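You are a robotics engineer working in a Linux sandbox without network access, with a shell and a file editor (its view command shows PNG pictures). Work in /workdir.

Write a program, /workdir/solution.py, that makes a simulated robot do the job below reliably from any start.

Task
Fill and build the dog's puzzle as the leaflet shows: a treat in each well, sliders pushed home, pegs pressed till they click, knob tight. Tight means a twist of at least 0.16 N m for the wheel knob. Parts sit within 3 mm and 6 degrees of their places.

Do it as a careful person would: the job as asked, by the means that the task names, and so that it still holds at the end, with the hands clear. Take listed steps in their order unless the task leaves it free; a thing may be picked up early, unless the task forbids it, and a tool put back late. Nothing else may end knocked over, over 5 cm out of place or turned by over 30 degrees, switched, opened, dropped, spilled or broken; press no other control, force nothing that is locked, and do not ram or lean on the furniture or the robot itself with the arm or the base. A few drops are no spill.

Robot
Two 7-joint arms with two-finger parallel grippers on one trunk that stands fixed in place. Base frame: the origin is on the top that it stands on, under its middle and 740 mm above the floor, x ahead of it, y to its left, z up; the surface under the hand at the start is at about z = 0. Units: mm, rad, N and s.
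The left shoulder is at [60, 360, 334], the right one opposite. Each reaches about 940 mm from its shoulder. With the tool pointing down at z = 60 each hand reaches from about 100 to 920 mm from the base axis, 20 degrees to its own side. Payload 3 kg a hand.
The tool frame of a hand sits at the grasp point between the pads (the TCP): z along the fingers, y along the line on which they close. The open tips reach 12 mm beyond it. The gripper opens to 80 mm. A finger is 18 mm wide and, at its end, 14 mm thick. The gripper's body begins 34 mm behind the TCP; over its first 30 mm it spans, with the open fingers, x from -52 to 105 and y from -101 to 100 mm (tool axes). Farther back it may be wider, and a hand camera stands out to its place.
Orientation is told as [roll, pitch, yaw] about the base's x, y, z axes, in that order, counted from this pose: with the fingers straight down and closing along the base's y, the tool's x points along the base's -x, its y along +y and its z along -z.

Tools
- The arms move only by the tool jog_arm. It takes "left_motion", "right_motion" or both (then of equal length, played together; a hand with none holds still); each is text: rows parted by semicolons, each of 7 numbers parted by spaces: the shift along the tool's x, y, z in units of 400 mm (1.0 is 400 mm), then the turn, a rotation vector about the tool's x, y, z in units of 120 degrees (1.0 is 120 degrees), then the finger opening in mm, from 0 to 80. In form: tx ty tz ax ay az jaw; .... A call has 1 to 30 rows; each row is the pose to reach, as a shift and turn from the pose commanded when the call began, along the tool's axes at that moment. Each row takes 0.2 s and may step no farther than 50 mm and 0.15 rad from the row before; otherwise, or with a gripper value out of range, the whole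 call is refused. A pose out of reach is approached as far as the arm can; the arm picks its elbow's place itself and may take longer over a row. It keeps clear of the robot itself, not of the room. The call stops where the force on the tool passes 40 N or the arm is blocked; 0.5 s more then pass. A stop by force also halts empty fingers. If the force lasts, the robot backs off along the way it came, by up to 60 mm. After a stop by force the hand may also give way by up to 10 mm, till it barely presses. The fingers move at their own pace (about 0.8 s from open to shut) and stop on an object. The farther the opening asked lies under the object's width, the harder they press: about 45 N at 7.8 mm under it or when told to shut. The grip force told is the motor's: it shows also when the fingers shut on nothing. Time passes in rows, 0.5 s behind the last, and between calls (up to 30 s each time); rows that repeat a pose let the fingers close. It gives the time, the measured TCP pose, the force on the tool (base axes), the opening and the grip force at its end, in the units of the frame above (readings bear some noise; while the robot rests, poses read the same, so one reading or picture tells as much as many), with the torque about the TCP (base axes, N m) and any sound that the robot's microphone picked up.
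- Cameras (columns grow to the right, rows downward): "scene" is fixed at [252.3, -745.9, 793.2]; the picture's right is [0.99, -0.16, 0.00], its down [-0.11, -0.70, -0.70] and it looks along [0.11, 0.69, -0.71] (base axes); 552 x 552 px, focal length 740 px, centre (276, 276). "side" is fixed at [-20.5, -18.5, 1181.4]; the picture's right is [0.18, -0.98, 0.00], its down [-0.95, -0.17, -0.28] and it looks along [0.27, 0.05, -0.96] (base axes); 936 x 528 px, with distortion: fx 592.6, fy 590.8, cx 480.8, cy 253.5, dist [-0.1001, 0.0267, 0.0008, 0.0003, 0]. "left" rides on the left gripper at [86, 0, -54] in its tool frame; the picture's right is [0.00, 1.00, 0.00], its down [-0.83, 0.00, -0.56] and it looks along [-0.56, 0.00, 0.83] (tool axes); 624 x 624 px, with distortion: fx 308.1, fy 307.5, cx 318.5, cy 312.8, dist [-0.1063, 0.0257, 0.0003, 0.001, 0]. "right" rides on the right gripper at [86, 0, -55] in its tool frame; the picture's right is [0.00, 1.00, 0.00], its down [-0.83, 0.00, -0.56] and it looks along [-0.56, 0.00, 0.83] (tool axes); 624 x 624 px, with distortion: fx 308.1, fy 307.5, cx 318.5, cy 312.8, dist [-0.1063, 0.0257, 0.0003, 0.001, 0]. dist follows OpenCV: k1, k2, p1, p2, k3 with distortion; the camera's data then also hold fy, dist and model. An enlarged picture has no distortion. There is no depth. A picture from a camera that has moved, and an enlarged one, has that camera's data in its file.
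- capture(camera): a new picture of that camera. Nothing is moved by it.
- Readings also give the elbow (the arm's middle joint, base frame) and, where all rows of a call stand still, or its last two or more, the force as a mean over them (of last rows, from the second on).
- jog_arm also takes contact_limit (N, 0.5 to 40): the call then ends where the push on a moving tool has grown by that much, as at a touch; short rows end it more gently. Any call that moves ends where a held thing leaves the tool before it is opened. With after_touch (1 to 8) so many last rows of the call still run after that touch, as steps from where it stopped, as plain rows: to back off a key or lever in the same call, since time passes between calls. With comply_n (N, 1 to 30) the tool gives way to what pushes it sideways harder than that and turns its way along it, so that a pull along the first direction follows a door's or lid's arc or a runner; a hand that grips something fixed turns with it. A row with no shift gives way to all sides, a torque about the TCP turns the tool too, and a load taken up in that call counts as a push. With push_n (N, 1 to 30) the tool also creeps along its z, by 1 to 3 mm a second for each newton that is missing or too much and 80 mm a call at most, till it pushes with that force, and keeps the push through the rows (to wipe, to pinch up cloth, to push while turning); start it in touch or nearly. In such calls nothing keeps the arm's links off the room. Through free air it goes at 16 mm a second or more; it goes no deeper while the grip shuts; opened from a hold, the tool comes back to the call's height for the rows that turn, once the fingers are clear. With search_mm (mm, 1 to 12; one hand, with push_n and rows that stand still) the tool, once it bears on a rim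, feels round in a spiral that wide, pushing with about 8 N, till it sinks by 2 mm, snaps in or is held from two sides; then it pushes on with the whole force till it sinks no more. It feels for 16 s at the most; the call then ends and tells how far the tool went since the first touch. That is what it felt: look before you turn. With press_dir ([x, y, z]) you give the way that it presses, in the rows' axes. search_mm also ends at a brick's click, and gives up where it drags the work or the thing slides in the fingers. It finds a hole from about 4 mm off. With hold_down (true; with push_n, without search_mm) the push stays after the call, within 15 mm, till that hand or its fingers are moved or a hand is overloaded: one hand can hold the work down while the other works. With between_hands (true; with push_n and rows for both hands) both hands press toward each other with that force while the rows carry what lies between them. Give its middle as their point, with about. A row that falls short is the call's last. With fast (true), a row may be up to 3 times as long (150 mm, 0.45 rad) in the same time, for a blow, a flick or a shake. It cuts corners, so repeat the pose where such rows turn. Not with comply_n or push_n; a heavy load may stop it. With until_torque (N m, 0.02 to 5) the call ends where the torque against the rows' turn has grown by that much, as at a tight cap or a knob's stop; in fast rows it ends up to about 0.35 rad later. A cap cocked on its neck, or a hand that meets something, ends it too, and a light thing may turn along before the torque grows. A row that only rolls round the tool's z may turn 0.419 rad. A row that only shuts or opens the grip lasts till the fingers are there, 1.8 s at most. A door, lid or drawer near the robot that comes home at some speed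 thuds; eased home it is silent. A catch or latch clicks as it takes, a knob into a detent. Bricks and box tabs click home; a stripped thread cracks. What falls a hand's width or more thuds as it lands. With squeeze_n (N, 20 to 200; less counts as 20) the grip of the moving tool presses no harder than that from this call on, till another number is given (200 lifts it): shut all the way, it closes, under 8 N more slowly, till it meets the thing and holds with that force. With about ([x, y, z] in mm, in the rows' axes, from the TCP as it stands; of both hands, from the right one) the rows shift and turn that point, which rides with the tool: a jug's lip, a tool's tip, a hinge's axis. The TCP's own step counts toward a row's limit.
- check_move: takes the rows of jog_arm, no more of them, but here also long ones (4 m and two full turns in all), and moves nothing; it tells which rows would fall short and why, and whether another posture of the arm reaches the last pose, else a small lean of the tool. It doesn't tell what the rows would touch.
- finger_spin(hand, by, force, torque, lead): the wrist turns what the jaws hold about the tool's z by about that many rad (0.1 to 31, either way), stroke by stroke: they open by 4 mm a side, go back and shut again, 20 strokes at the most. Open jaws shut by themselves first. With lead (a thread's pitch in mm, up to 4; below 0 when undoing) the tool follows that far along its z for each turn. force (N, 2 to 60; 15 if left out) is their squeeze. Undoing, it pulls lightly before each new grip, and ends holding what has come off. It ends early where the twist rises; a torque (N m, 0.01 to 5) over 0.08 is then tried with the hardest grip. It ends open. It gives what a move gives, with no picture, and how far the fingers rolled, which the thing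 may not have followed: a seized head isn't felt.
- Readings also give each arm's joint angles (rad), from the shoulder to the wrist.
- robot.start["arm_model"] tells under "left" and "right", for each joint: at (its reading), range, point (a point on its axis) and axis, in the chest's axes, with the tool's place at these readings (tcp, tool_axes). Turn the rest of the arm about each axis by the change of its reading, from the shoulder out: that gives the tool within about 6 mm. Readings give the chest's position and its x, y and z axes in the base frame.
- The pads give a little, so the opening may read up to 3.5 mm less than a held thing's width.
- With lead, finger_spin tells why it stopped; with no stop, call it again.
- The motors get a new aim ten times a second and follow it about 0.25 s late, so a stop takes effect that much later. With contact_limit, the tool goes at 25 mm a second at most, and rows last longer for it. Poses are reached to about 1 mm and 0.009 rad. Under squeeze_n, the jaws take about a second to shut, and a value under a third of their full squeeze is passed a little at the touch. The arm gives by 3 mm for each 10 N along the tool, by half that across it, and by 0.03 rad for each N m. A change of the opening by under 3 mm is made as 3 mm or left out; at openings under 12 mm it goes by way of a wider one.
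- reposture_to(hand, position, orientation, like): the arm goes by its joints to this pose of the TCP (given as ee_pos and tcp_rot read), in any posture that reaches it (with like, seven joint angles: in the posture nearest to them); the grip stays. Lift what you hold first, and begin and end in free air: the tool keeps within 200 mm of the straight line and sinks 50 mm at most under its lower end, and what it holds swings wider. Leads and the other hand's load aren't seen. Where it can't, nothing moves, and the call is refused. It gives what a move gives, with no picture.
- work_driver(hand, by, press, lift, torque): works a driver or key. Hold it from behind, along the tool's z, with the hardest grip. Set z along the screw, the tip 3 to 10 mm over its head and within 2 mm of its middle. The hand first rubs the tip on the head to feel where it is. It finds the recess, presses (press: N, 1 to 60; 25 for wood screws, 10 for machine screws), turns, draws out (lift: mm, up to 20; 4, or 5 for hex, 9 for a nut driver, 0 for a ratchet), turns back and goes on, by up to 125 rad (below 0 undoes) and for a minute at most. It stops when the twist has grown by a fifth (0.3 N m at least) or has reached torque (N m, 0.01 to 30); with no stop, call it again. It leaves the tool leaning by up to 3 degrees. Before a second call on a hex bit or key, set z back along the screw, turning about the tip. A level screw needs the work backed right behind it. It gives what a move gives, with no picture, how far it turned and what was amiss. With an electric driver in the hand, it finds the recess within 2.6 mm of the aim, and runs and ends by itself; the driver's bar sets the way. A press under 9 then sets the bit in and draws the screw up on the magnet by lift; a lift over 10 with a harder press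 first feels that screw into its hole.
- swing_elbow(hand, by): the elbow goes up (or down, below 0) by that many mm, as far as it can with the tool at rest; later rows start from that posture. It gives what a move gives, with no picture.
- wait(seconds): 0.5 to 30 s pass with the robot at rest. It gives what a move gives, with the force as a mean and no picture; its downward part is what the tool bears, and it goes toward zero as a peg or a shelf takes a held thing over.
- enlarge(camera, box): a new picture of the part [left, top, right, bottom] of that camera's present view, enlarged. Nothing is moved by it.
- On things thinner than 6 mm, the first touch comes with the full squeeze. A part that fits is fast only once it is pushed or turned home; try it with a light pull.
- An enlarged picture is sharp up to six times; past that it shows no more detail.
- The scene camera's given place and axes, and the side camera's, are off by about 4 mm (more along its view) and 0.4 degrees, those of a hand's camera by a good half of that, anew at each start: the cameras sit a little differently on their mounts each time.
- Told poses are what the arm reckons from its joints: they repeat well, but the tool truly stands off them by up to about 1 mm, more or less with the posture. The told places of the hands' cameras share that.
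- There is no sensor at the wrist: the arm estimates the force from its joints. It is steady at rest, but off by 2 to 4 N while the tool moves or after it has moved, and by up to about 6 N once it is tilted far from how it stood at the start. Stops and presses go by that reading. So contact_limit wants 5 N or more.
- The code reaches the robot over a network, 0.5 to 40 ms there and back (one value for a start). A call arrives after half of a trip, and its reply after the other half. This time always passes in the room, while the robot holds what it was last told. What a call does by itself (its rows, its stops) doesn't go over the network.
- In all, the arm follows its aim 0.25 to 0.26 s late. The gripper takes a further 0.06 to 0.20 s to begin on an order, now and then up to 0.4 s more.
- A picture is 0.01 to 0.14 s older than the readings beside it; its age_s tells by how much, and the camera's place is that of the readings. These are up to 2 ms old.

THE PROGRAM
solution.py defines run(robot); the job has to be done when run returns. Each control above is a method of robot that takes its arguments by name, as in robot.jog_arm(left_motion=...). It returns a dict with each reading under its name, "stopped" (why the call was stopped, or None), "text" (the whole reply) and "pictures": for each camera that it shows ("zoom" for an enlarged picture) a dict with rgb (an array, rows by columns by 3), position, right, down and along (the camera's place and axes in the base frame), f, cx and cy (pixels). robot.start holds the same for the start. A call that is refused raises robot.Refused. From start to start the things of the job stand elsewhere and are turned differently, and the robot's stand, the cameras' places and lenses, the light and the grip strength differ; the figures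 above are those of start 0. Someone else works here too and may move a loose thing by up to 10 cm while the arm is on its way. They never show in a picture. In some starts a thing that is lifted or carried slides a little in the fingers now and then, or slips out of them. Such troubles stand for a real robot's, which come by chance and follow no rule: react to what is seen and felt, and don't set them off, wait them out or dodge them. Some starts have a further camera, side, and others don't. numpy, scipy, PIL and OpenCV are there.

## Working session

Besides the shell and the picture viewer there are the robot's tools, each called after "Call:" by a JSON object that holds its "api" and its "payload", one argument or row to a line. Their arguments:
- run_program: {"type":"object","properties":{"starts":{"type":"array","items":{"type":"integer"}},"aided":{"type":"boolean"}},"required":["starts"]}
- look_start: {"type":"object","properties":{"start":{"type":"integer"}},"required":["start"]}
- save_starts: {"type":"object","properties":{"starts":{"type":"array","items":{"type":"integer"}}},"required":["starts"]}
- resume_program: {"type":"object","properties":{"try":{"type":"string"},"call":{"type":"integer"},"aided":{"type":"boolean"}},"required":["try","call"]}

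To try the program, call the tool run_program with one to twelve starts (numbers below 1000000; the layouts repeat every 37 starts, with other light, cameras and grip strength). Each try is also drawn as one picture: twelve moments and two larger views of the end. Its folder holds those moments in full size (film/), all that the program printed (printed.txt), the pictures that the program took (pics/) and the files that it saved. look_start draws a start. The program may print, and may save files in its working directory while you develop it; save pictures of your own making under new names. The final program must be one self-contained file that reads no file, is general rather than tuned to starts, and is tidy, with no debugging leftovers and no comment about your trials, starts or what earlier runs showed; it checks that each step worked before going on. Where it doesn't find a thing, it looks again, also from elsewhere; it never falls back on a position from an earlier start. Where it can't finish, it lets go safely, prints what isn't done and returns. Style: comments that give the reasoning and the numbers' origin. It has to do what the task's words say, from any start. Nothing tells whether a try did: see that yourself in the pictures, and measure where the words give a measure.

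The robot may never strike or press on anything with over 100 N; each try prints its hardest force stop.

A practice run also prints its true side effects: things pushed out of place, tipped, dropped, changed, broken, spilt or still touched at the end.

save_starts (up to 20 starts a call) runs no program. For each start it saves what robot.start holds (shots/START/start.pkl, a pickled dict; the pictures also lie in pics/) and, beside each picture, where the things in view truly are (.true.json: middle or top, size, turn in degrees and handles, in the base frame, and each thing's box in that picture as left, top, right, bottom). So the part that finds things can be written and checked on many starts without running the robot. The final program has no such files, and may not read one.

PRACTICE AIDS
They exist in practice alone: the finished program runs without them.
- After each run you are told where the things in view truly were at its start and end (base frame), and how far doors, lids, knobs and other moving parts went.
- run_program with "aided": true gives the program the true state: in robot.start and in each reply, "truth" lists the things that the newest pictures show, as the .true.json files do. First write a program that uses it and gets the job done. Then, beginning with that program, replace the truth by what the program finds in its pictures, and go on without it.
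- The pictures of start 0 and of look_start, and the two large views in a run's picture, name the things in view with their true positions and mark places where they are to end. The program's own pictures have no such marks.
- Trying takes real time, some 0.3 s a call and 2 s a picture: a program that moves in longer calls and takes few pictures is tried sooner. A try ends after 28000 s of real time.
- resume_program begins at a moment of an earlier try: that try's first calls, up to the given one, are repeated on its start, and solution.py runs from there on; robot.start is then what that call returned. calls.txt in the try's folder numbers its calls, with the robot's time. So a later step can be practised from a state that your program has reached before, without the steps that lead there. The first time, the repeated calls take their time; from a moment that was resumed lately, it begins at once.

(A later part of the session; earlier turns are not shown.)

```bash
cd /workdir; cat src/i_worker.py
```

```text
# ---------------------------------------------------------------------------------------------
# Looking round, travelling, taking and setting down
# ---------------------------------------------------------------------------------------------

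# TCP x, y (for the left hand), z and lean for looking over the table. A lean of 0.6 points the
# camera straight down. The first sees a whole half; the others see behind and between things.
LOOKOUTS = [(540, 370, 420, 0.45), (470, 600, 340, 0.5), (420, 0, 360, 0.35),
            (330, 620, 260, 0.75), (600, 150, 340, 0.3), (400, 60, 300, 0.75)]
# Heights to travel at, and insets (see Arm.corners). The knob's top is at 89, the leaflet's at 245.
AIRWAYS = [(0, 0), (90, 0), (130, 0), (180, 0), (130, 0.4), (260, 0), (260, 0.4), (330, 0.8)]
SURE, LIKELY = 0.45, 0.3  # a part in plain view scores over 0.5, a look-alike up to 0.4
GUARD = 8.0  # N; the force reading is off by up to 4 N while the tool moves


class Worker:
    """Both hands, what they have seen, and the moves that every step is made of."""

    def __init__(self, robot):
        self.link = Link(robot)
        self.hands = [Hand(self.link, name) for name in ("left", "right")]
        self.active = self.hands[0]  # one hand works at a time, while the other is parked
        self.scene = Scene()
        self.refused = []  # stances that turned out not to work

    def planner(self, *without):
        return Planner(self.scene, self.hands, self.refused, without)

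    # Travelling

    def ways(self, hand, goal, lowest):
        """The corners of the ways that clear everything, the lowest first, or of the least bad."""
        if self.scene.board is None:
            yield hand.corners(goal, AIRWAYS[-1][0], 0)
            return
        relief = Relief(self.scene.bodies())
        points = [HAND_BODY, finger_points(0, max(hand.gap, 40))]
        points = np.vstack(points + ([np.vstack(hand.load.bodies())[::4]] if hand.load else []))
        if apart(hand.aim, goal.middle) > 150:  # things may have been moved into a long way
            lowest = max(lowest, 130)
        best, least = None, math.inf
        for height, inset in dict.fromkeys((max(z, lowest), inset) for z, inset in AIRWAYS):
            corners = hand.corners(goal, height, inset)
            positions, axes = map(np.array, zip(*hand.route(corners, 0.15)))
            # Fast rows cut corners, so the way needs more headroom than its ends have.
            ends = np.minimum(*(np.linalg.norm(positions - end, axis=1)
                                for end in (hand.aim, goal.middle)))
            lack = relief.lowest(positions, axes, points)[1] + np.minimum(ends / 3, 15)
            fault = max(0, (lack - positions[:, 2]).max())
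            fault += 30 * (hand.chain.solve(positions[::3], axes[::3])[1].min() < 0)
            if fault < least:
                best, least = corners, fault
            if not fault:
                yield corners
        if least:
            yield best

    def course(self, hand, goal, jaw, lowest, then):
        """Rows to the goal, and whether the robot can run them and go on to the poses after."""
        for corners in self.ways(hand, goal, lowest):
            poses = [(*pose, jaw) for pose in hand.route(corners, 0.7)]
            if not hand.falls_short(poses + [(pose.middle, pose.axes, jaw) for pose in then]):
                return poses, True
        return poses, False

    def fly(self, hand, goal, jaw=None, lowest=0, then=(), insist=False):
        """Goes to a pose through free air. Tells whether the robot can."""
        hand.raise_elbow()
        jaw = hand.jaw if jaw is None else jaw
        poses, possible = self.course(hand, goal, jaw, lowest, then)
        leaving = apart(hand.aim, goal.middle) > 100
        if (hand.twist > 0.7 and not possible) or (hand.twist > 1.5 and leaving):
            self.rise(hand, 200)
            hand.untwist()
            hand.parked = False
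            poses, possible = self.course(hand, goal, jaw, lowest, then)
        if possible or insist:
            hand.parked = False
            stopped = hand.play(poses, fast=True)["stopped"]
            if stopped and not insist:
                raise Trouble(f"the {hand.name} hand was stopped on its way: {stopped}")
        return possible

    def park(self, hand):
        """Out to its own side and above the leaflet, clear of the other arm."""
        if not hand.parked:
            goal = Pose(*hand.pose_at((420, 0.9 * hand.side, 350, 0, 0)))
            self.fly(hand, goal, lowest=200, insist=True)
            hand.parked = np.linalg.norm(hand.position - goal.middle) < 100

    def travel(self, hand, goal, jaw=None, lowest=0, then=()):
        self.park(self.hands[hand is self.hands[0]])
        self.active = hand
        return self.fly(hand, goal, jaw, lowest, then)

    def approach(self, stance, jaw=None):
        """Goes to the height above a stance. One that doesn't get there isn't tried again."""
        self.refused.append(stance)
        if not self.travel(stance.hand, stance.above, jaw, then=[stance.tool, *stance.onward]):
            return False
        self.refused.pop()
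        return True

    def home_in(self, choose, look, jaw=None):
        """Goes above the chosen stance, looks and chooses anew, till the hand is above it already.

        Gives that stance, or None when there is none to choose.
        """
        looker = None
        for _ in range(30):
            stance = choose()
            if stance is None or (stance.hand is looker and stance.is_near()):
                return stance
            if self.approach(stance, jaw):
                looker = stance.hand if look(stance.hand) else None
                if not looker:
                    self.refused.append(stance)
        return None

    def rise(self, hand, height):
        if hand.aim[2] < height:
            hand.go([*hand.aim[:2], height], step=35)

    def lower(self, stance, clear):
        """Comes straight down into a stance, feeling its way below the clear height.

        Gives how far above it the hand stays. Guarded rows run at 25 mm/s, so with the arm's
        lag and give a touch ends below 35 N.
        """
        hand, tool = stance.hand, stance.tool
        poses = hand.straight([*tool.middle[:2], hand.aim[2]], tool.axes)
        clear = np.clip(clear, tool.middle[2] + 5, hand.aim[2])
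        heights = np.linspace(hand.aim[2], clear, math.ceil((hand.aim[2] - clear) / 25) + 1)
        poses += [(np.array([*tool.middle[:2], z]), tool.axes, hand.jaw) for z in heights[1:]]
        if hand.play(poses)["stopped"] or OUT_OF_REACH == hand.go(
                tool.middle, tool.axes, step=5, touching=True, contact_limit=GUARD)["stopped"]:
            self.refused.append(stance)
            raise Trouble(f"the {hand.name} hand can't come down there")
        return hand.position[2] - tool.middle[2]

    # Looking

    def lookout(self, hand, number, shift=0.0):
        x, y, z, lean = LOOKOUTS[number]
        goal = Pose(np.array([x - shift, hand.side * y, z]), attitude(0, lean))
        return self.travel(hand, goal, 80, lowest=min(z, 330))

    def viewpoint(self, point, unlike=()):
        """Brings a camera to look steeply down on a point, from close by and from a new side."""
        axes = [attitude(yaw, lean) for yaw in YAWS for lean in (0.3, 0.6)]

        def choose():
            planner, places = self.planner(), [point + 25 * UP] * len(axes)
            return handiest(
                stance for hand in self.hands
                for stance in filter(None, planner.stances(hand, places, axes, 0, 50, 80))
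                if all(apart(stance.above.to_base(hand.seat), eye) > 60 for eye in unlike))

        if not self.home_in(choose, lambda hand: True, jaw=50):
            raise Trouble("no hand gets a close view")
        return self.active

    def over_board(self, hand):
        """200 mm above the board a camera sees all of it."""
        away = self.scene.board.middle - hand.chain.shoulder
        radius = np.clip(math.hypot(*away[:2]), 380, 720)
        for shy in (0, 30, 60):  # a radius nearer the middle of the reach, should the arm balk
            goal = hand.pose_at((radius + np.sign(550 - radius) * shy, heading(away), 200, 0, 0))
            if self.travel(hand, Pose(*goal), None if hand.load else 80, lowest=200):
                break

    def get_bearings(self, attempt):
        """Gauges both cameras and finds the table, the board, the obstacles and the parts."""
        views = []
        for hand, number in zip([*self.hands, self.hands[1]], (0, 0, 2)):
            if not self.lookout(hand, number, shift=25.0 * (attempt % 4)):
                raise Trouble(f"the {hand.name} hand doesn't get a view of the table")
            views.append(hand.look(gauge=number == 0))
        self.scene.find_table(views)
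        self.scene.find_board(views)
        self.scene.find_fixtures(views)
        self.take_stock(self.active, views[-1])
        for hand in self.hands[::-1]:
            for number in (0, 1):
                if self.lookout(hand, number):
                    self.take_stock(hand, hand.look())

    def take_stock(self, hand, view, on_board=False, least=SURE):
        """Forgets what is gone from a view, and looks closely at what may be a missing part."""
        scene = self.scene
        scene.forget_gone(view)
        if on_board:
            scene.note_fallen_treats(view)
        for kind in KINDS.values():
            places = scene.sightings(view, kind, on_board) if scene.missing(kind) > 0 else []
            for place in places[:scene.missing(kind) + 2]:
                if scene.missing(kind) > 0:
                    thing = locate(hand.zoom(view, place, kind.shape), kind, place,
                                   scene.floors(place), least)
                    if thing and not scene.twin(thing):
                        scene.loose.append(thing)

    def search(self, kind, thorough):
        """Looks from more and more places, and on the board too, till one more such part shows."""
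        missing = self.scene.missing(kind)

        def shows_one(hand, least=SURE):
            self.take_stock(hand, hand.look(), True, least)
            return self.scene.missing(kind) < missing

        if shows_one(self.active):
            return
        self.over_board(self.active)
        with contextlib.suppress(Trouble):  # were it moved, its parts would pass for loose ones
            self.see_board(self.active)
        if shows_one(self.active):
            return
        rounds = [((0, 2, 1), SURE), ((3, 4, 5), SURE), ((0, 2), LIKELY)]
        for numbers, least in rounds if thorough else rounds[:1]:
            for hand in sorted(self.hands, key=lambda hand: hand.parked):
                if any(self.lookout(hand, number) and shows_one(hand, least) for number in numbers):
                    return

    def see_board(self, hand):
        """Measures the board with this hand's camera, which cancels most of the arm's error.

        Gives the view, or None if the hand had to go up to find the board again. A good fit
        scores about 0.8; a weak one counts only if it confirms what is known.
        """
        scene, view = self.scene, hand.look()
        board, score = scene.fit_board([view], scene.board, hand.covers())
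        change = board.seen_from(scene.board)
        confirms = np.linalg.norm(change.middle) < 2.5 and abs(change.yaw) < 0.02
        if score > (0.35 if confirms else 0.5):
            scene.board = board
            return view
        self.over_board(hand)
        scene.find_board([hand.look()], hand.covers())
        return None

    def see_load(self, hand, view):
        """Measures how the load sits, as it can slide and turn. Tells whether it was seen."""
        thing, y = hand.carried, hand.axes[:, 1]
        shape, zoom = thing.kind.shape, hand.zoom(view, thing.pose.middle, thing.kind.shape)
        # A treat is soft: it shows as thin as the pads stand apart, which give by 0.8 mm.
        thinner = max(0, 1 - (hand.gap + 0.8) / hand.width) if shape is TREAT else 0
        squash = np.eye(3) - thinner * np.outer(y, y)
        before = Pose(thing.pose.middle, squash @ thing.pose.axes)
        sight = unit(before.middle - view.camera.middle)
        across = shifts(2 * np.cross(y, sight), 0.4 * y)
        pose, score = fit([zoom], shape, before, across, (3, 1.5))
        # Its depth and tilt hardly show, so they are changed only for a plainly better fit.
        deep = across + shifts(3 * sight)
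        free = deep + swings(0.1 * y)
        trials = [(pose, deep), (pose, free)]
        if np.linalg.norm(pose.middle - before.middle) > 1.5 or score < 0.5:
            trials += [(before.moved(np.r_[-slide * UP, swing * y]), free)
                       for slide, swing in ((5, 0), (0, 0.3), (0, -0.3))]
        for start, freedom in trials:
            trial = fit([zoom], shape, start, freedom, (5, 1.5))
            pose, score = trial if trial[1] > score + 0.04 else (pose, score)
        if score > 0.25:
            axes = Rotation.from_matrix(np.linalg.solve(squash, pose.axes)).as_matrix()
            hand.load = Thing(thing.kind, Pose(pose.middle, axes).seen_from(hand.tool))
        return score > 0.25

    def see_again(self, hand, thing):
        view = hand.look()
        self.take_stock(hand, view)
        if thing in self.scene.loose:
            self.scene.loose.remove(thing)
            place = thing.pose.middle
            seen = locate(hand.zoom(view, place, thing.kind.shape), thing.kind, place,
                          self.scene.floors(place), LIKELY, thing.pose)
            if seen and not self.scene.twin(seen):
                thing.pose = seen.pose
                self.scene.loose.append(thing)
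                return
        raise Trouble(f"the {thing.kind.name} is no longer where it was seen")

    # Taking and setting down

    def take(self, thing, goal):
        """Picks a thing up for a goal. Gives the hand, and the stopover if one is needed."""
        looker = None  # the hand that has just had a close look at the thing
        for _ in range(30):
            planner = self.planner(thing)
            plan = planner.plan(thing, goal) or planner.rescue(thing)
            if not plan:
                if looker:
                    break
                looker = self.viewpoint(thing.pose.middle)
            elif plan.grip.hand is not looker or not plan.grip.is_near():
                if not self.approach(plan.grip, min(80, plan.grip.width + APPROACH)):
                    continue
                looker = plan.grip.hand
            else:
                self.grip(plan, thing)
                return looker, plan.stop
            self.see_again(looker, thing)
        raise Trouble(f"no hand can take the {thing.kind.name} where it lies")

    def grip(self, plan, thing):
        stance, hand, name = plan.grip, plan.grip.hand, thing.kind.name
        hand.jaw = min(80, stance.width + APPROACH)
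        short = self.lower(stance, thing.top + 20)
        self.scene.loose.remove(thing)
        if short > 2:
            self.refused.append(stance)
            raise Trouble(f"the fingers met something on their way down to the {name}")
        # A treat is food: it gets the lightest squeeze that there is.
        hand.go(jaw=0, touching=True, squeeze_n=20 if name == "treat" else 40)
        gap = hand.gap
        hand.width = max(gap, stance.width)
        # The pads give by up to 3.5 mm; any other opening means a miss or a wrong hold.
        if not (-4 < gap - stance.width < 1.5 if plan.square else gap > 10):
            self.let_go(hand, stance.hover)
            raise Trouble(f"the fingers stopped at {gap:.0f} mm, not on the {name}")
        middle = hand.tool.to_own(thing.pose.middle) * [1, 0, 1]  # closing has centred it
        hand.load = Thing(thing.kind, Pose(middle, stance.tool.axes.T @ thing.pose.axes))
        self.rise(hand, stance.hover + 10)

    def bring(self, hand, goal_now, on_board):
        """Carries the load to above its goal and gives the stance to put it there."""
        name = hand.load.kind.name

        def choose():
            planner, terms = self.planner(), (hand, hand.load, hand.width, goal_now())
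            return handiest(planner.puts(*terms) or planner.puts(*terms, eased=True))

        def look(_hand):
            view = self.see_board(hand) if on_board else hand.look()
            if view and not self.see_load(hand, view) and on_board:
                raise Misfit(f"the {name} is not made out between the fingers")
            return view

        put = self.home_in(choose, look)
        if not put:
            raise Misfit(f"the {name} can't be put there as it is held")
        return put

    def let_go(self, hand, hover):
        hand.load = None
        hand.go(jaw=min(80, hand.width + RELEASE), touching=True)
        self.rise(hand, hover)

    def set_down(self, hand, planned=None):
        """Puts the load on the table: at its planned stopover, else wherever and however it can."""
        kind = hand.load.kind
        stops = list(self.planner().stopovers(kind, math.pi, hand.position))
        stops += [replace(stop, slack=15, slop=math.pi, leans=(0, 0)) for stop in stops]
        for stop in filter(None, [planned, *stops]):
            with contextlib.suppress(Misfit):
                put = self.bring(hand, lambda stop=stop: stop, on_board=False)
                break
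        else:
            raise Trouble(f"there is no place to set the {kind.name} down")
        self.lower(put, put.tool.middle[2] + 15)
        pose = hand.carried.pose
        axes = pose.axes if stop.tilt else turn_z(pose.yaw if kind.period else 0)
        self.let_go(hand, put.hover)
        thing = Thing(kind, kind.resting(pose.middle, axes, 0))
        self.scene.loose.append(thing)
        self.see_again(hand, thing)
        return thing

    def recover(self):
        """After trouble, frees the hand at work and lifts it straight up out of harm's way."""
        hand = self.active
        hand.track()
        if not hand.load and hand.gap > hand.jaw + 5:
            hand.go(jaw=min(80, hand.gap + RELEASE), touching=True)
        self.rise(hand, 160)
```

```bash
cd /workdir; cat src/h_plan.py
```

```text
# ---------------------------------------------------------------------------------------------
# The hand, and choosing how it takes and puts a thing
# ---------------------------------------------------------------------------------------------

def spread(low, high):
    """Values 6 mm apart at most, so that not even the post slips between a hand's points."""
    return np.linspace(low, high, math.ceil((high - low) / 6) + 1)


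# Points on the gripper (tool axes), from its stated span and the heights at which it meets the
# table when leaning: palm, flanks, the box on its back, the camera with its stem, the wrist.
HAND_BODY = np.vstack([
    box(spread(-22, 22), spread(-101, 101), (-34,)),
    box((-28, 28), spread(-101, 101), (-48,)),
    box((-32, 32), spread(-101, 101)[::2], (-64, -100)),
    box(spread(-52, -32), spread(-50, 50), (-48,)),
    box((-52,), spread(-50, 50)[::2], (-64, -100)),
    box(spread(34, 70), (-9, 0, 9), (-68,)),
    *(box((x,), spread(-21, 21), (z,)) for x, z in
      ((73, -68), (79, -64), (85, -60), (91, -56), (98, -52), (105, -62), (112, -75))),
    *(circle(0, 0, z, radius)[0] for z, radius in ((-130, 55), (-180, 62), (-240, 62))),
])


def finger_points(width, opening):
    """Points all over where the fingers pass between this width and this opening."""
    ys = spread(width / 2, opening / 2 + 14)
    side = np.vstack([box(spread(-9, 9), ys, (12,)), box((-9, 9), ys, (6, 0, -9)),
                      *(box(spread(-11, 11), ys + out, (z,)) for z, out in ((-16, 7), (-25, 12)))])
    return np.vstack([side, side * [1, -1, 1]])


class Hand(Arm):
    """An arm with its camera and what it holds."""

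    def __init__(self, link, name):
        super().__init__(link, name)
        self.side = np.sign(self.chain.shoulder[1])
        self.seat = self.wood = None  # the camera's place on the tool, and its tone for the table
        self.load = None  # a Thing in the tool's frame
        self.width = 0.0  # of the load, where it is gripped
        self.parked = False

    @property
    def tool(self):
        return Pose(self.position, self.axes)

    @property
    def carried(self):
        return self.load.carried_by(self.tool)

    @property
    def eye(self):
        return self.tool.to_base(self.seat)

    def covers(self):
        return self.carried.bodies() if self.load else []

    def play(self, poses, touching=False, **options):
        reply = super().play(poses, touching, **options)
        if self.load and (self.gap < 5 or "left the tool" in reply["text"]):
            name, self.load = self.load.kind.name, None
            raise Trouble(f"the {name} slipped out of the fingers")
        return reply

    def spin(self, angle, torque):
        """Turns the knob along its thread. Gives the angle turned, and whether it got stiff."""
        reply = self.call("finger_spin", by=angle, force=15, torque=torque,
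                          lead=math.copysign(KNOB_PITCH, angle))
        self.jaw = min(80, self.gap)
        rolled = re.search(r"fingers rolled: (-?[\d.]+)", reply["text"])
        return float(rolled[1]) if rolled else 0.0, "twist" in (reply["stopped"] or "")

    def developed(self, picture):
        view = View(picture, self.tool, self.gap, self.seat)
        view.labels = label_materials(view, self.wood)
        return view

    def look(self, gauge=False):
        """A picture. One of the table, with the fingers wide open, can also gauge the camera."""
        picture = self.link.call("capture", camera=self.name)["pictures"][self.name]
        self.track()  # what is seen counts from the measured pose, and so must the next move
        if gauge:
            self.seat = camera_seat(View(picture, self.tool, self.gap))
            self.wood = wood_tone(View(picture, self.tool, self.gap, self.seat))
        return self.developed(picture)

    def zoom(self, view, point, shape):
        """An enlarged picture round a point of a view just taken, with room for a shape."""
        size = min(view.free.shape)
        reach = np.linalg.norm(shape.hull, axis=1).max() + 18
        half = int(np.clip(reach * view.scale(point), size / 12, size / 2))  # sharp up to 6 times
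        u, v = np.clip(view.project(point), half, size - half).astype(int).tolist()
        reply = self.link.call("enlarge", camera=self.name,
                               box=[u - half, v - half, u + half, v + half])
        return self.developed(reply["pictures"]["zoom"])


MARGINS = (2, 4, 8, 15)  # sideways room round the hand; things are located to about 1 mm
MARGIN_COSTS = np.array([1.5, 0.6, 0.2, 0.0])[:, None]


class Relief:
    """The height of whatever stands at each millimetre of the table, widened by each margin."""

    def __init__(self, bodies):
        heights = np.zeros([int(count * CELL) for count in MAP.shape[:2]], np.uint8)
        for body in sorted(bodies, key=lambda body: body[:, 2].max()):
            outline = cv2.convexHull(np.rint(body[:, 1::-1] - CORNER[::-1]).astype(np.int32))
            cv2.fillConvexPoly(heights, outline, min(math.ceil(body[:, 2].max() - 0.1), 255))
        self.maps = []
        for growth in np.diff([0, *MARGINS]):
            disc = cv2.getStructuringElement(cv2.MORPH_ELLIPSE, (2 * int(growth) + 1,) * 2)
            heights = cv2.dilate(heights, disc)
            self.maps.append(heights)

    def lowest(self, positions, axes, points):
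        """For each margin and tool pose, the TCP height at which these points would touch."""
        offsets = np.einsum("nij,mj->inm", axes, points, optimize=True)
        rows, columns = (np.clip(offsets[k] + positions[:, k, None] - CORNER[k] + 0.5, 0, size - 1)
                         .astype(np.int32) for k, size in enumerate(self.maps[0].shape))
        return np.array([(heights[rows, columns] - offsets[2]).max(1) for heights in self.maps])


@dataclass
class Stance:
    """A hand's pose at the work. It gets there straight down from a height, with a first look."""
    hand: Hand
    tool: Pose
    hover: float
    width: float
    roll: float  # the last joint's angle
    cost: float
    onward: tuple = ()  # poses that the hand has to reach from there

    @property
    def above(self):
        return Pose(np.array([*self.tool.middle[:2], self.hover]), self.tool.axes)

    @property
    def effort(self):
        """A small charge for the time to get there, which also keeps a plan from wavering."""
        turned = abs(self.roll - self.hand.joints[6])
        return 0.5 if self.hand.parked else 0.1 * turned + 0.15 * (not self.is_near())

    def is_near(self):
        """Whether the hand is above it already, within 15 mm and 0.15 rad."""
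        return (apart(self.hand.position, self.tool.middle) < 15
                and abs(self.hand.position[2] - self.hover) < 30
                and angle_between(self.hand.axes, self.tool.axes) < 0.15)


def handiest(stances):
    return min(stances, key=lambda stance: stance.cost + stance.effort, default=None)


@dataclass
class Goal:
    """Where a thing is to be let go."""
    foot: np.ndarray
    yaw: float = None  # None for any
    tilt: float = 0.0
    heading: float = None  # of the axis of a thing that lies; None for any
    slack: float = 0.5  # how much higher it may be let go
    slop: float = 0.0  # how far askew (rad) it may be let go
    give: float = 0.06  # how much more, should it have turned in the fingers
    leans: tuple = (-0.9, 1.1)


@dataclass
class Plan:
    """How a thing is taken, for its goal or for a stopover."""
    cost: float
    grip: Stance
    stop: Goal = None
    square: bool = True  # whether the pads meet it squarely, at a width that is known


APPROACH, RELEASE = 10.0, 7.0  # how much wider than the thing the fingers stand open
YAWS = np.radians(np.arange(0, 360, 15))
# Past these leans the camera or the box on the gripper's back would touch the table first.
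GRIP_LEANS = np.radians([0, 15, 30, 42, 50, 55, -15, -28])


class Planner:
    """Weighs the ways to move one thing: with room, little lean and joints off their limits."""

    def __init__(self, scene, hands, refused, without):
        self.scene, self.hands, self.refused = scene, hands, refused
        self.relief = Relief(scene.bodies(without))

    def stances(self, hand, positions, axes, width, opening, slack, load=None):
        """Stances for the tool poses that work, each raised by up to its slack; else None."""
        positions, axes = np.array(positions, float), np.array(axes)
        lowest = np.maximum(
            self.relief.lowest(positions, axes, finger_points(width, opening)) + 1.4,
            self.relief.lowest(positions, axes, HAND_BODY) + 2 + np.array(MARGINS)[:, None] / 4)
        rises = np.maximum(0, lowest - positions[:, 2])
        costs = np.where(rises <= slack, MARGIN_COSTS + 0.1 * rises, np.inf)
        positions[:, 2] += np.take_along_axis(rises, costs.argmin(0)[None], 0)[0]
        # From 60 mm up the work lies in the middle of the picture, clear of the fingers.
        hovers = np.maximum(positions[:, 2] + 60, np.minimum(lowest[2], 120) + 15)
        if load:
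            hanging = self.relief.lowest(positions, axes, np.vstack(load.bodies())[::4])
            hovers = np.maximum(hovers, hanging[-1] + 15)
        found = [None] * len(positions)
        chosen = np.flatnonzero(np.isfinite(costs.min(0)))
        if len(chosen):
            above = np.column_stack([positions[chosen, :2], hovers[chosen]])
            joints, margins = hand.chain.solve(np.vstack([positions[chosen], above]),
                                               np.tile(axes[chosen], (2, 1, 1)))
            strains = hand.chain.strain(joints).reshape(2, -1).max(0)
            margins = margins.reshape(2, -1).min(0)
            for k, roll, margin, strain in zip(chosen, joints[:, 6], margins, strains):
                tool = Pose(positions[k], axes[k])
                if margin > 0.06 and not self.was_refused(hand, tool):
                    cost = (costs[:, k].min() + abs(yaw_and_lean(axes[k])[1])
                            + 4 * max(0, 0.3 - margin) + 1.5 * strain)
                    found[k] = Stance(hand, tool, hovers[k], width, roll, cost)
        return found

    def was_refused(self, hand, tool):
        return any(old.hand is hand and apart(old.tool.middle, tool.middle) < 25
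                   and np.trace(old.tool.axes.T @ tool.axes) > 2.9  # within 0.3 rad
                   for old in self.refused)

    def grips(self, thing):
        """All ways to grip a thing square to its axis, the best first."""
        kind, pose = thing.kind, thing.pose
        axis, height = pose.axes[:, 2], kind.grip
        if len(kind.widths) > 1:
            lines = [([heading(line)], width) for line, width in zip(pose.axes.T, kind.widths)
                     if abs(line[2]) < 0.1]
        else:
            upright = abs(axis[2]) > 0.99
            lines = [(YAWS[:12] if upright else [heading(np.cross(UP, axis))], kind.widths[0])]
        if axis[2] < -0.9:  # on its head
            axis, height = -axis, min(height, 14)
        contact = pose.middle + (height - kind.shape.height / 2) * axis
        found = []
        for headings, width in lines:
            axes = np.array([attitude(line + quarter, lean) for line in headings
                             for quarter in (-math.pi / 2, math.pi / 2) for lean in GRIP_LEANS])
            # The pads bear 6 mm from their tips. Where a corner would reach farther towards
            # the thing's foot, onto a disc or a shoulder, the grip moves up by as much.
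            reach = -6 * axes[:, :, 2] @ axis + 9 * abs(axes[:, :, 0] @ axis)
            positions = contact - 6 * axes[:, :, 2] + np.maximum(0, reach - 6)[:, None] * axis
            tips = positions[:, 2] + 12 * axes[:, 2, 2] - 9 * abs(axes[:, 2, 0])
            slack = np.maximum(0, contact[2] - 3 - tips)
            for hand in self.hands:
                found += filter(None, self.stances(hand, positions, axes, width, width + APPROACH,
                                                   slack))
        for stance in found:
            stance.cost += stance.effort
        return sorted(found, key=lambda stance: stance.cost)

    def puts(self, hand, load, width, goal, eased=False):
        """All ways to let go of a load at the goal. The hand's lean sets the load's tilt.

        Grips are chosen by the strict terms, so the eased ones leave room for how they turn out.
        """
        axis = load.pose.axes[:, 2]
        slant = math.atan2(-axis[0], -axis[2])  # from upright, with the fingers straight down
        give, leans = goal.give * eased, np.array(goal.leans) * (1 + 0.1 * eased)
        ways = {(wrap(tilt - slant), np.clip(wrap(tilt - slant) + askew, *leans))
                for tilt in (goal.tilt, -goal.tilt) for askew in (0, -give, give)}
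        found = []
        for wanted, lean in sorted(ways):
            if abs(wanted - lean) > goal.slop + give + 1e-6:
                continue
            yaws = YAWS
            if goal.yaw is not None:
                own = heading(attitude(0, lean) @ load.pose.axes[:, 0])
                yaws = goal.yaw - own + np.arange(0, 6.2, load.kind.period)
            elif goal.heading is not None:
                yaws = [goal.heading - heading(attitude(0, lean) @ axis)]
            axes = [attitude(yaw, lean) for yaw in yaws]
            positions = [load.kind.resting(goal.foot, tool @ load.pose.axes, goal.foot[2]).middle
                         - tool @ load.pose.middle for tool in axes]
            for stance in filter(None, self.stances(hand, positions, axes, width, width + RELEASE,
                                                    goal.slack + eased, load)):
                stance.cost += 3 * abs(wanted - lean)
                found.append(stance)
        return found

    def pairs(self, thing, grips, goal, every=False):
        """Grips and puts that go together, as (cost, grip, put, load), the best first."""
        found, known, bound = [], {}, math.inf
        for grip in grips:
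            if grip.cost > bound and not every:
                break
            load = Thing(thing.kind, thing.pose.seen_from(grip.tool))
            key = (grip.hand.name, *load.pose.middle.round(), *load.pose.axes[:, 2].round(2),
                   *(load.pose.axes[:, 0].round(2) if thing.kind.period else ()))
            if key not in known:
                known[key] = self.puts(grip.hand, load, grip.width, goal)
            for put in known[key]:
                found.append((grip.cost + put.cost + 0.05 * abs(put.roll - grip.roll), grip, put,
                              load))
                bound = min(bound, found[-1][0])
        return sorted(found, key=lambda pair: pair[0])

    def spots(self, kind, near):
        """Free places on the table to put a thing down between two grips, the best first."""
        free = (self.relief.maps[0][::int(CELL), ::int(CELL)] == 0) & (self.scene.table > 0)
        room = cv2.distanceTransform(free.astype(np.uint8), cv2.DIST_L2, 5) * CELL
        room -= kind.shape.radius
        costs = np.linalg.norm(MAP - near * [1, 1, 0], axis=2) - 5 * np.minimum(room, 80)
        for hand in self.hands:  # both hands should reach it, fingers down
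            radius = np.linalg.norm((MAP - hand.chain.shoulder)[..., :2], axis=2)
            costs += 3 * np.maximum(0, abs(radius - 550) - 190)
        costs += 3 * np.maximum(0, 250 - MAP[..., 0])  # nearer in, the mast cramps the arms
        costs[(room < 25) | (MAP[..., 0] < 150)] = np.inf
        for _ in range(12):
            if np.isinf(costs.min()):
                return
            place = MAP[np.unravel_index(costs.argmin(), costs.shape)]
            yield place
            costs[np.linalg.norm(MAP - place, axis=2) < 70] = np.inf

    def stopovers(self, kind, tilt, near):
        """Goals on the table: upright, where the kind stands safely, or lying if it lies now."""
        for place in self.spots(kind, near):
            goal = Goal(place + 0.5 * UP, slack=3, slop=0.1, give=0.1, leans=(-0.5, 0.9))
            if kind.name != "peg":
                # A treat tips back onto its foot from 53 degrees, a cone from 40.
                yield replace(goal, slop={TREAT: 0.6, CONE: 0.4}.get(kind.shape, goal.slop))
            if kind.name == "peg" or (tilt > 1.3 and kind.lying):
                yield replace(goal, tilt=kind.lying, leans=(-0.5, 0.95))

    def plan(self, thing, goal, direct_only=False):
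        """The best plan to bring a thing to the goal, or None.

        Where no grip serves both ends, the thing is first put down where one does, turned as
        needed and within reach of the other hand.
        """
        grips = self.grips(thing)
        direct = self.pairs(thing, grips, goal)
        best = Plan(*direct[0][:2]) if direct else None
        if direct_only or not grips or (best and best.cost < 3.5):
            return best
        kind, nearer, tried = thing.kind, None, 0
        for stop in self.stopovers(kind, thing.pose.tilt, (thing.pose.middle + goal.foot) / 2):
            headings = set()
            for cost, grip, put, load in self.pairs(thing, grips, stop, every=stop.tilt > 0):
                axes = put.tool.axes @ load.pose.axes
                direction = round(heading(axes[:, 2]) / 0.26) if stop.tilt else 0
                if direction in headings or (best and cost + 1.5 > best.cost):
                    continue
                headings.add(direction)
                axes = axes if stop.tilt else turn_z(heading(axes[:, 0]))
                onward = self.plan(Thing(kind, kind.resting(stop.foot, axes, 0)), goal, True)
                aimed = replace(stop, heading=heading(axes[:, 2])) if stop.tilt else stop
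                if onward and (not best or cost + onward.cost + 1.5 < best.cost):
                    best = Plan(cost + onward.cost + 1.5, grip, aimed)
                elif not nearer and stop.tilt < thing.pose.tilt - 0.5:
                    nearer = Plan(cost, grip, aimed)  # a thing on its head takes two stopovers
            tried += bool(best)
            if tried >= 2:
                break
        return best or nearer

    def rescue(self, thing):
        """The plan to pinch a hemmed-in thing any way round and set it down in the open."""
        middle = np.array([*thing.pose.middle[:2], thing.foot + 15])  # tips 3 mm off the floor
        low = np.vstack([body[body[:, 2] < middle[2] + 10] for body in thing.bodies()]) - middle
        grips = []
        for yaw in YAWS + heading(thing.pose.axes[:, 2]):
            along, across = (low @ turn_z(yaw)).T[:2]
            # The pinch is safest where the two pads first touch at points that face each other.
            one, other = (along[abs(across - end) < 0.7] for end in (across.min(), across.max()))
            skew = max(0, one.min() - other.max(), other.min() - one.max())
            # The pads are 18 mm wide, so they still hold when set 5 mm to one side.
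            offsets = box((0, -5, 5), ((across.min() + across.max()) / 2,), (0,))
            for hand in self.hands:
                found = self.stances(hand, middle + offsets @ turn_z(-yaw), [attitude(yaw)] * 3,
                                     np.ptp(across), np.ptp(across) + APPROACH, 1.0)
                grips += [replace(stance, cost=stance.cost + stance.effort + skew / 8 + 0.3 * off)
                          for stance, off in zip(found, (0, 1, 1)) if stance]
        grips.sort(key=lambda stance: stance.cost)
        for place in self.spots(thing.kind, thing.pose.middle):
            stop = Goal(place + 0.5 * UP, slack=3, slop=math.pi, leans=(0, 0))
            for cost, grip, _, _ in self.pairs(thing, grips, stop):
                return Plan(cost, grip, stop, square=False)
        return None
```

```bash
cd /workdir; cat src/f_find.py src/g_scene.py
```

```text
# ---------------------------------------------------------------------------------------------
# The parts, their places, and finding a part in a picture
# ---------------------------------------------------------------------------------------------

@dataclass(eq=False)
class Kind:
    """A sort of loose part."""
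    name: str
    count: int
    shape: Shape
    materials: tuple  # its own, then those that it may pass for where it shines or is shaded
    grip: float  # the height above its foot at which the pads are to bear
    widths: tuple  # there, along its own x, and along y too if it is not round
    tilts: tuple = ()  # the turns (degrees, about its own x and y) at which it can also lie
    period: float = 0.0  # the turn about its axis after which it looks the same; 0 for any

    @property
    def lying(self):
        """The tilt at which it lies on its side, if it is round and can."""
        tilts = [x for x, _ in self.tilts if 90 <= x < 180 and not self.period]
        return math.radians(tilts[0]) if tilts else None

    def rests(self):
        """The axes of all the ways it may lie, in steps that the edge fit can bridge."""
        upright = np.arange(0, self.period - 0.01, math.radians(15)) if self.period else [0]
        found = [turn_z(yaw) for yaw in upright]
        for tilt in self.tilts:
            yaws = np.arange(0, 6.2, math.radians(15)) if tilt[0] < 180 else [0]
            found += [turn_z(yaw) @ turn(np.radians([*tilt, 0])) for yaw in yaws]
        return found

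    def resting(self, place, axes, floor):
        """The pose over this place with the lowest point on the floor."""
        depth = -(self.shape.hull @ axes[2]).min()
        return Pose(np.array([place[0], place[1], floor + depth]), axes)


# A treat may also lean on an edge. A fallen cone or slider lies on its rim and its head, which
# gives the odd angles.
KINDS = {kind.name: kind for kind in [
    Kind("wheel", 1, WHEEL, ("pale",), 14.5, (30,), (), 2 * math.pi),
    Kind("slider", 2, SLIDER, ("orange", "treat"), 16.5, (12, 26), ((116, 0), (0, 126)),
         math.pi),
    Kind("red cone", 1, CONE, ("red", "orange", "treat"), 30, (21.8,), ((106, 0),)),
    Kind("yellow cone", 1, CONE, ("yellow",), 30, (21.8,), ((106, 0),)),
    Kind("blue cone", 1, CONE, ("blue",), 30, (21.8,), ((106, 0),)),
    Kind("knob", 1, KNOB, ("purple",), 11, (33.6,), ((90, 0), (180, 0))),
    Kind("treat", 8, TREAT, ("treat", "orange", "red"), 11, (22,), ((35, 0), (90, 0), (180, 0))),
    Kind("peg", 2, PEG, ("pale",), 23, (18,), ((90, 0), (180, 0))),
    Kind("collar", 1, COLLAR, ("black",), 8.5, (24,), ((90, 0),)),
]}


@dataclass(eq=False)
class Thing:
    kind: Kind
    pose: Pose

    def carried_by(self, frame):
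        return Thing(self.kind, self.pose.carried_by(frame))

    def bodies(self):
        """Its convex pieces."""
        return [self.pose.to_base(piece) for piece in self.kind.shape.slices]

    @property
    def foot(self):
        return self.pose.to_base(self.kind.shape.hull)[:, 2].min()

    @property
    def top(self):
        return self.pose.to_base(self.kind.shape.hull)[:, 2].max()

    def outline(self, view):
        mask = np.zeros_like(view.free)
        for body in self.bodies():
            view.cover(mask, body)
        if self.kind.shape.window is not None:
            view.cover(mask, self.pose.to_base(self.kind.shape.window), 0)
        return mask & view.free


@dataclass
class Place:
    """Where a part belongs: its foot in the board's frame."""
    name: str
    kind: Kind
    home: tuple
    entry: tuple  # where the hand lets it go, to be screwed, pushed or pressed home from there
    rim: float  # the height at which it may first touch something on its way down

    def thing(self, foot):
        return Thing(self.kind, self.kind.resting(foot, np.eye(3), foot[2]))


def leaflet_places():
    """In the leaflet's order. The wheel's window lies over the far well, along the board's y."""
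    def place(name, kind, home, rim, entry=None):
        return Place(name, KINDS[kind], home, entry or home, rim)

    lips, sides = 41.0, list(zip(("first", "second"), CHANNELS))
    stack = BOARD_TOP + np.cumsum([0, WHEEL.height, COLLAR.height])
    return [
        *(place(f"treat {number}", "treat", (*well, WELL_FLOOR), lips)
          for number, well in enumerate(WELLS, 1)),
        place("wheel", "wheel", (*POST, stack[0]), POST_TOP),
        place("collar", "collar", (*POST, stack[1]), POST_TOP),
        place("knob", "knob", (*POST, stack[2]), POST_TOP, (*POST, 70.5)),  # the thread's start
        # A slider drops in where the channel has no lips, short of the peg's hole.
        *(place(f"{side} slider", "slider", (x, SLIDER_HOME, BOARD_TOP), lips, (x, -45, BOARD_TOP))
          for side, x in sides),
        # A peg's 12 mm shank goes in freely but for the last 5.6 mm.
        *(place(f"{side} peg", "peg", (x, PEG_HOLE, BOARD_TOP - 12), lips,
                (x, PEG_HOLE, BOARD_TOP - 6)) for side, x in sides),
        *(place(f"{colour} cone", f"{colour} cone", (*well, BOARD_TOP - 7), BOARD_TOP)
          for colour, well in CONE_WELLS.items()),
    ]


PLACES = leaflet_places()


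def centroid(mask):
    moments = cv2.moments(mask, True)
    return np.array([moments["m10"], moments["m01"]]) / max(moments["m00"], 1)


def patch_near(view, kind, guess):
    """The pixels of a kind's colours round the guess, following their middle a little way."""
    scale, centre = view.scale(guess), view.project(guess)
    size = np.ones((max(1, round(scale)),) * 2, np.uint8)
    mask = cv2.morphologyEx(made_of(view.labels, *kind.materials), cv2.MORPH_OPEN, size)
    reach = np.linalg.norm(kind.shape.hull, axis=1).max() + 2
    for slack in (6, 3, 1):
        disc = np.zeros_like(mask)
        cv2.circle(disc, [int(value) for value in centre], int((reach + slack) * scale), 1, -1)
        patch = mask & disc
        centre = centroid(patch) if patch.any() else centre
    return patch


def overlap(outline, patch):
    return cv2.countNonZero(outline & patch) / max(cv2.countNonZero(outline | patch), 1)


def refine(view, thing, floors):
    """Fits a thing's edges and sets it on the nearest of the floors. Gives the edge score."""
    kind, pose = thing.kind, thing.pose
    sight = unit(pose.middle - view.camera.middle)
    across = unit(np.cross(UP, pose.axes[:, 2]) + 1e-6 * X_AXIS)
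    flat = abs(pose.axes[2, 2]) > 0.999
    turns = swings(0.2 * UP) if kind.period or not flat else []
    if kind.name == "treat":
        turns = swings(0.25 * across, 0.25 * np.cross(pose.axes[:, 2], across))
    level_shifts = shifts(2 * X_AXIS, 2 * Y_AXIS)
    thing.pose, _ = fit([view], kind.shape, pose, level_shifts + shifts(5 * sight) + turns,
                        (4.0, 2.0))
    if kind.name == "treat" and abs(thing.pose.axes[2, 2]) > math.cos(0.2):
        thing.pose.axes, turns = pose.axes if flat else np.eye(3), []
    # Only its size tells how far off it is, to 1 % or so: only from close by does that
    # outweigh the likeliest floor.
    doubt = 0.025 * np.linalg.norm(pose.middle - view.camera.middle)
    floor = min(floors, key=lambda height: abs(height - thing.foot) + doubt * (height != floors[0]))
    thing.pose.middle = thing.pose.middle + sight * (floor - thing.foot) / sight[2]
    thing.pose, score = fit([view], kind.shape, thing.pose, level_shifts + turns, ())
    return score


def spot_up(view, pose, known):
    """A treat's pose with its z towards the dark spot, by which alone its two ends differ.

    Seen edge-on, it keeps the direction known from an earlier look.
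    """
    facing = unit(view.camera.middle - pose.middle) @ pose.axes[:, 2]
    rings = pose.to_base([circle(0, 0, math.copysign(TREAT.height / 2, facing), radius)[0]
                          for radius in (2.5, 7)])
    agrees = not known or known.axes[:, 2] @ pose.axes[:, 2] > 0
    if abs(facing) > 0.25 and view.shows(rings) > 0.8:
        middle, rim = np.median(view.sample(view.tones, view.project(rings))[..., 0], axis=1)
        agrees = (rim - middle > 0.3) == (facing > 0)  # the spot is darker by 0.6 to 0.9
    return pose if agrees else Pose(pose.middle, pose.axes * [1, -1, -1])


def locate(view, kind, guess, floors, least, known=None):
    """The thing of this kind near the guess in an enlarged view, or None.

    Each way it may lie is laid over the patch of its colour, and those that match best have
    their edges fitted, after the pose known from an earlier look and the upright one. The
    product of edge score and overlap has to reach the least that is asked.
    """
    patch = patch_near(view, kind, guess)
    if not patch.any():
        return None
    centre, trials = centroid(patch), []
    for axes in ([known.axes] if known else []) + kind.rests():
        thing = Thing(kind, kind.resting(guess, axes, floors[0]))
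        for _ in range(2):
            seen, wanted = view.on_level([centroid(thing.outline(view)), centre],
                                         thing.pose.middle[2])
            thing.pose.middle = thing.pose.middle + np.clip(wanted - seen, -25, 25)
        trials.append((overlap(thing.outline(view), patch), thing))
    first = bool(known) + (not kind.period)
    trials[first:] = sorted(trials[first:], key=lambda trial: -trial[0])
    trials = trials[:17 if kind.name == "treat" else 8]  # a treat looks alike all round
    if known:  # unshifted, too, since a sheen on the wood can lead the patch astray
        trials.insert(1, (0, Thing(kind, replace(known))))
    best, best_score = None, 0.0
    for _, thing in trials:
        score = refine(view, thing, floors) * overlap(thing.outline(view), patch)
        if score > best_score + 0.01:
            best, best_score = thing, score
        if best_score > 0.72:
            break
    if best and kind.shape is TREAT:
        best.pose = spot_up(view, best.pose, known)
    return best if best_score > least else None


# ---------------------------------------------------------------------------------------------
# The table, seen from above
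# ---------------------------------------------------------------------------------------------

CELL = 3.0
CORNER = np.array([-90.0, -930.0])  # the maps cover all that the arms can reach
MAP = np.stack(np.broadcast_arrays(np.arange(CORNER[0], 930, CELL)[:, None],
                                   np.arange(CORNER[1], 930, CELL), 0.0), -1)


def from_above(view, height, hidden=()):
    """A view's materials on the map, as if all lay at this height; 0 where it doesn't see."""
    labels = view.labels.copy()
    for body in hidden:
        view.cover(labels, body, 0)
    points = MAP + height * UP
    labels = cv2.remap(labels, view.project(points).astype(np.float32), None, cv2.INTER_NEAREST)
    away = points - view.camera.middle
    return labels * (np.hypot(away[..., 0], away[..., 1]) < -2 * away[..., 2])  # up to 63 degrees


def stencil(half_x, half_y=None, yaw=0.0):
    """A filter for a disc or an oblong: the mean inside, less that in a 12 mm rim round it."""
    count = math.ceil((math.hypot(half_x, half_y or 0) + 15) / CELL)
    x, y = np.mgrid[-count:count + 1, -count:count + 1] * CELL
    if half_y is None:
        outside = np.hypot(x, y) - half_x
    else:
        c, s = math.cos(yaw), math.sin(yaw)
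        outside = np.maximum(abs(c * x + s * y) - half_x, abs(c * y - s * x) - half_y)
    inner, rim = outside <= 0, (outside > 3) & (outside <= 15)
    return (inner / inner.sum() - rim / rim.sum()).astype(np.float32)


def best_oblong(image, half_x, half_y, yaws):
    """The score, place and yaw of the oblong that stands out most in a map."""
    best = (-1.0, None, None)
    for yaw in yaws:
        scores = cv2.filter2D(image.astype(np.float32), -1, stencil(half_x, half_y, yaw),
                              borderType=cv2.BORDER_CONSTANT)
        cell = np.unravel_index(scores.argmax(), scores.shape)
        if scores[cell] > best[0]:
            best = (scores[cell], MAP[cell], yaw)
    return best


def merged(views, height, materials, hidden=()):
    """On the map, 1 where the views see these materials and -1 where any of them sees wood.

    Wood wins, since a tall thing hides a different stretch of it from each viewpoint.
    """
    maps = np.array([from_above(view, height, hidden) for view in views])
    return np.where(made_of(maps, "wood").any(0), -1, made_of(maps, *materials).any(0))


def drum(x, y, radius, top):
    return np.vstack([circle(x, y, z, radius)[0] for z in (0, top)])


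TALL = 250.0  # whatever reaches this height counts as endless
# The robot's own parts that stand on the table: the mast's foot, plate and pole, and each
# arm's column with its base plate.
ROBOT_BODIES = [drum(0, 0, 54, 60), box((-115, 76), (-30, 30), (0, 110)),
                box((-90, 22), (-24, 24), (0, TALL)),
                *(drum(60, y, 84, TALL) for y in (-360, 360)),
                *(box((-90, 60), (y - 105, y + 105), (0, 110)) for y in (-360, 360))]


def board_bodies():
    bodies = [BOARD.hull, drum(*POST, 4.5, POST_TOP)]
    for x in CHANNELS:
        bodies.append(box((x - 26, x + 26), (84, 89), (0, 40.6)))
        for side in (-1, 1):
            bodies += [box((x + side * 20.6, x + side * 26), (-91, 5), (0, 37.5)),
                       box((x + side * 15.3, x + side * 26), (4, 89), (0, 40.6))]
    return bodies


BOARD_BODIES = board_bodies()


class Scene:
    """What is known of the things on the table."""

    def __init__(self):
        self.table = None  # on the map
        self.board = None  # a Pose with its origin on the table top
        self.pad = self.rack = None
        self.leaflet = []
        self.loose = []
        self.placed = {}  # the name of a place -> the Thing there, in the board's frame

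    def placed_things(self, without=()):
        return [thing.carried_by(self.board) for thing in self.placed.values()
                if thing not in without]

    def board_bodies(self, without=()):
        return [self.board.to_base(body) for body in BOARD_BODIES] + [
            body for thing in self.placed_things(without) for body in thing.bodies()]

    def bodies(self, without=()):
        flats = [pose.to_base(box(*zip(shape.hull.min(0), shape.hull.max(0))))
                 for pose, shape in ((self.pad, PAD), (self.rack, RACK)) if pose]
        return ROBOT_BODIES + self.leaflet + flats + self.board_bodies(without) + [
            body for thing in self.loose if thing not in without for body in thing.bodies()]

    def higher_than(self, height):
        """What stands on the board, from this height up: it may hide what lies lower."""
        return [np.maximum(body, [-np.inf, -np.inf, max(height, BOARD_TOP)])
                for body in self.board_bodies()[1:] if body[:, 2].max() > height + 1]

    def missing(self, kind):
        known = self.loose + list(self.placed.values())
        return kind.count - sum(thing.kind is kind for thing in known)

    def twin(self, thing):
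        """Whether a thing that is already known takes up the same room."""
        return any(np.linalg.norm(other.pose.middle - thing.pose.middle) < 12
                   for other in self.loose + self.placed_things() if other.kind is thing.kind)

    def floors(self, place):
        """The heights that a thing may rest on here, the likeliest first."""
        def over(pose, shape):
            return pose and (abs(pose.to_own(place)[:2]) < shape.hull.max(0)[:2]).all()

        if over(self.board, BOARD):
            # The top itself; the rails and the wheel's disc; a cone's well; the wheel's hub.
            return [BOARD_TOP, BOARD_TOP + 6, BOARD_TOP - 7, BOARD_TOP + WHEEL.height]
        if over(self.rack, RACK):
            return [RACK.height, 8.7, 0.0]
        discs = [thing.foot + 5.4 for thing in self.loose
                 if thing.kind.shape is WHEEL and apart(thing.pose.middle, place) < WHEEL.radius]
        # The pad and the collar, on which a treat may sit, are both about 8.7 mm thick.
        return discs + ([8.7, 0.0] if over(self.pad, PAD) else [0.0, 8.7])

    def find_table(self, views):
        """The table is the convex hull of the largest stretch of wood."""
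        wood = (merged(views, 0, ()) < 0).astype(np.uint8)
        wood = cv2.morphologyEx(wood, cv2.MORPH_OPEN, np.ones((15, 15), np.uint8))
        stretches = cv2.findContours(wood, cv2.RETR_EXTERNAL, cv2.CHAIN_APPROX_SIMPLE)[0]
        large = [stretch for stretch in stretches if cv2.contourArea(stretch) * CELL ** 2 > 4e4]
        if not large:
            raise Trouble("the table is not seen")
        self.table = cv2.fillConvexPoly(np.zeros_like(wood), cv2.convexHull(np.vstack(large)), 1)

    def fit_board(self, views, board, covers=()):
        """The board's pose and score, fitted with all that stands on it masked out."""
        covers = [*covers, *(board.to_base(body) for thing in self.placed.values()
                             for body in thing.bodies() if thing.kind.name != "treat")]
        return fit_board(views, board, covers)

    def find_board(self, views, covers=()):
        """Looks for the board anywhere; its wells and rails tell which way round it lies."""
        teal = merged(views, BOARD_TOP, ("teal",), covers) * self.table
        strength, place, yaw = best_oblong(teal, 155, 105, np.radians(np.arange(0, 180, 5)))
        board, score = max((self.fit_board(views, Pose(place, turn_z(yaw + flip)), covers)
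                            for flip in (0, math.pi)), key=lambda fitted: fitted[1])
        if strength < 0.6 or score < 0.3:
            raise Trouble("the board is not seen")
        self.board = board

    def find_leaflet(self, views):
        """The leaflet is a card of 420 by 297 mm that leans back at 55 degrees.

        It hides at least 180 mm of the table behind its foot, which nothing else that is pale does.
        """
        card = merged(views, 0, ("pale", "teal"), ROBOT_BODIES + self.board_bodies()) > 0
        strength, place, yaw = best_oblong(np.where(card, 1, -1) * self.table, 90, 210,
                                           np.radians(np.arange(-30, 31, 3)))
        foot = Pose(place - 90 * level(yaw), turn_z(yaw))
        self.leaflet = [foot.to_base(box((x - 8, 190), (-220, 220), (0, (x + 10) * 1.43)))
                        for x in range(0, 170, 10)] if strength > 0.8 else []

    def find_flat(self, views, shape, *materials):
        hidden = ROBOT_BODIES + self.leaflet + self.board_bodies()
        image = merged(views, shape.height, materials, hidden) * self.table
        strength, place, yaw = best_oblong(image, *shape.hull.max(0)[:2],
                                           np.radians(np.arange(0, 180, 6)))
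        start = Pose(place + shape.height / 2 * UP, turn_z(yaw))
        return fit(views, shape, start, LEVEL_FREEDOM, (8, 3))[0] if strength > 1.0 else None

    def find_fixtures(self, views):
        """The leaflet, the pad and the pegs' rack take no part, but are in the hands' way."""
        self.find_leaflet(views)
        self.pad = self.find_flat(views, PAD, "pale") or self.pad
        self.rack = self.find_flat(views, RACK, "rack", "treat") or self.rack

    def sightings(self, view, kind, on_board):
        """Places where a view shows a patch like this kind's, the clearest first."""
        hidden = ROBOT_BODIES + self.leaflet
        for thing in self.loose + self.placed_things():
            # The wheel and the collar are flat, so that another part may sit on them.
            if thing.kind.shape not in (WHEEL, COLLAR) or thing.kind.materials == kind.materials:
                hidden += thing.bodies()
        if not on_board:
            hidden += self.board_bodies()
        for pose, shape, material in ((self.pad, PAD, "pale"), (self.rack, RACK, "treat")):
            if pose and kind.materials[0] == material:  # it would pass for this kind
                hidden.append(pose.to_base(shape.hull + 2 * np.sign(shape.hull)))
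        height = kind.shape.height / 2
        materials = kind.materials if kind.name == "slider" else kind.materials[:1]  # it shines
        image = made_of(from_above(view, height, hidden), *materials)
        scores = cv2.filter2D(image.astype(np.float32), -1, stencil(kind.shape.radius))
        scores *= cv2.erode(self.table, np.ones((9, 9), np.uint8))
        places = []
        while scores.max() > (0.2 if kind.name == "collar" else 0.35):  # the collar is a ring
            row, column = np.unravel_index(scores.argmax(), scores.shape)
            cv2.circle(scores, (int(column), int(row)), int(1.6 * kind.shape.radius / CELL), 0, -1)
            pixel = view.project(MAP[row, column] + height * UP)
            places.append(view.on_level(pixel, height + self.floors(MAP[row, column])[0])[0])
        return places

    def shows_treat(self, view, place):
        """Whether a well holds a treat. A ring of 6 mm lies on its top, wherever it sits."""
        ring = circle(*place.home[:2], WELL_FLOOR + TREAT.height, 6)[0]
        return share(view, self.board.to_base(ring), *SHADED_TREAT) > 0.5

    def note_fallen_treats(self, view):
        """A treat that slips from the fingers over a well may land in it."""
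        for place in PLACES:
            if (place.kind.shape is TREAT and place.name not in self.placed
                    and self.missing(place.kind) > 0 and self.shows_treat(view, place)):
                self.placed[place.name] = place.thing(place.home)

    def forget_gone(self, view):
        """Drops the things in whose place the view shows the bare table or pad."""
        for thing in list(self.loose):
            if view.shows(thing.pose.to_base(thing.kind.shape.hull[::8])) > 0.9:
                labels = view.labels[thing.outline(view) > 0]
                bare = ("wood",) if "pale" in thing.kind.materials else ("wood", "pale")
                own = made_of(labels, *thing.kind.materials)
                if len(labels) > 50 and made_of(labels, *bare).mean() > 0.7 and own.mean() < 0.1:
                    self.loose.remove(thing)
```

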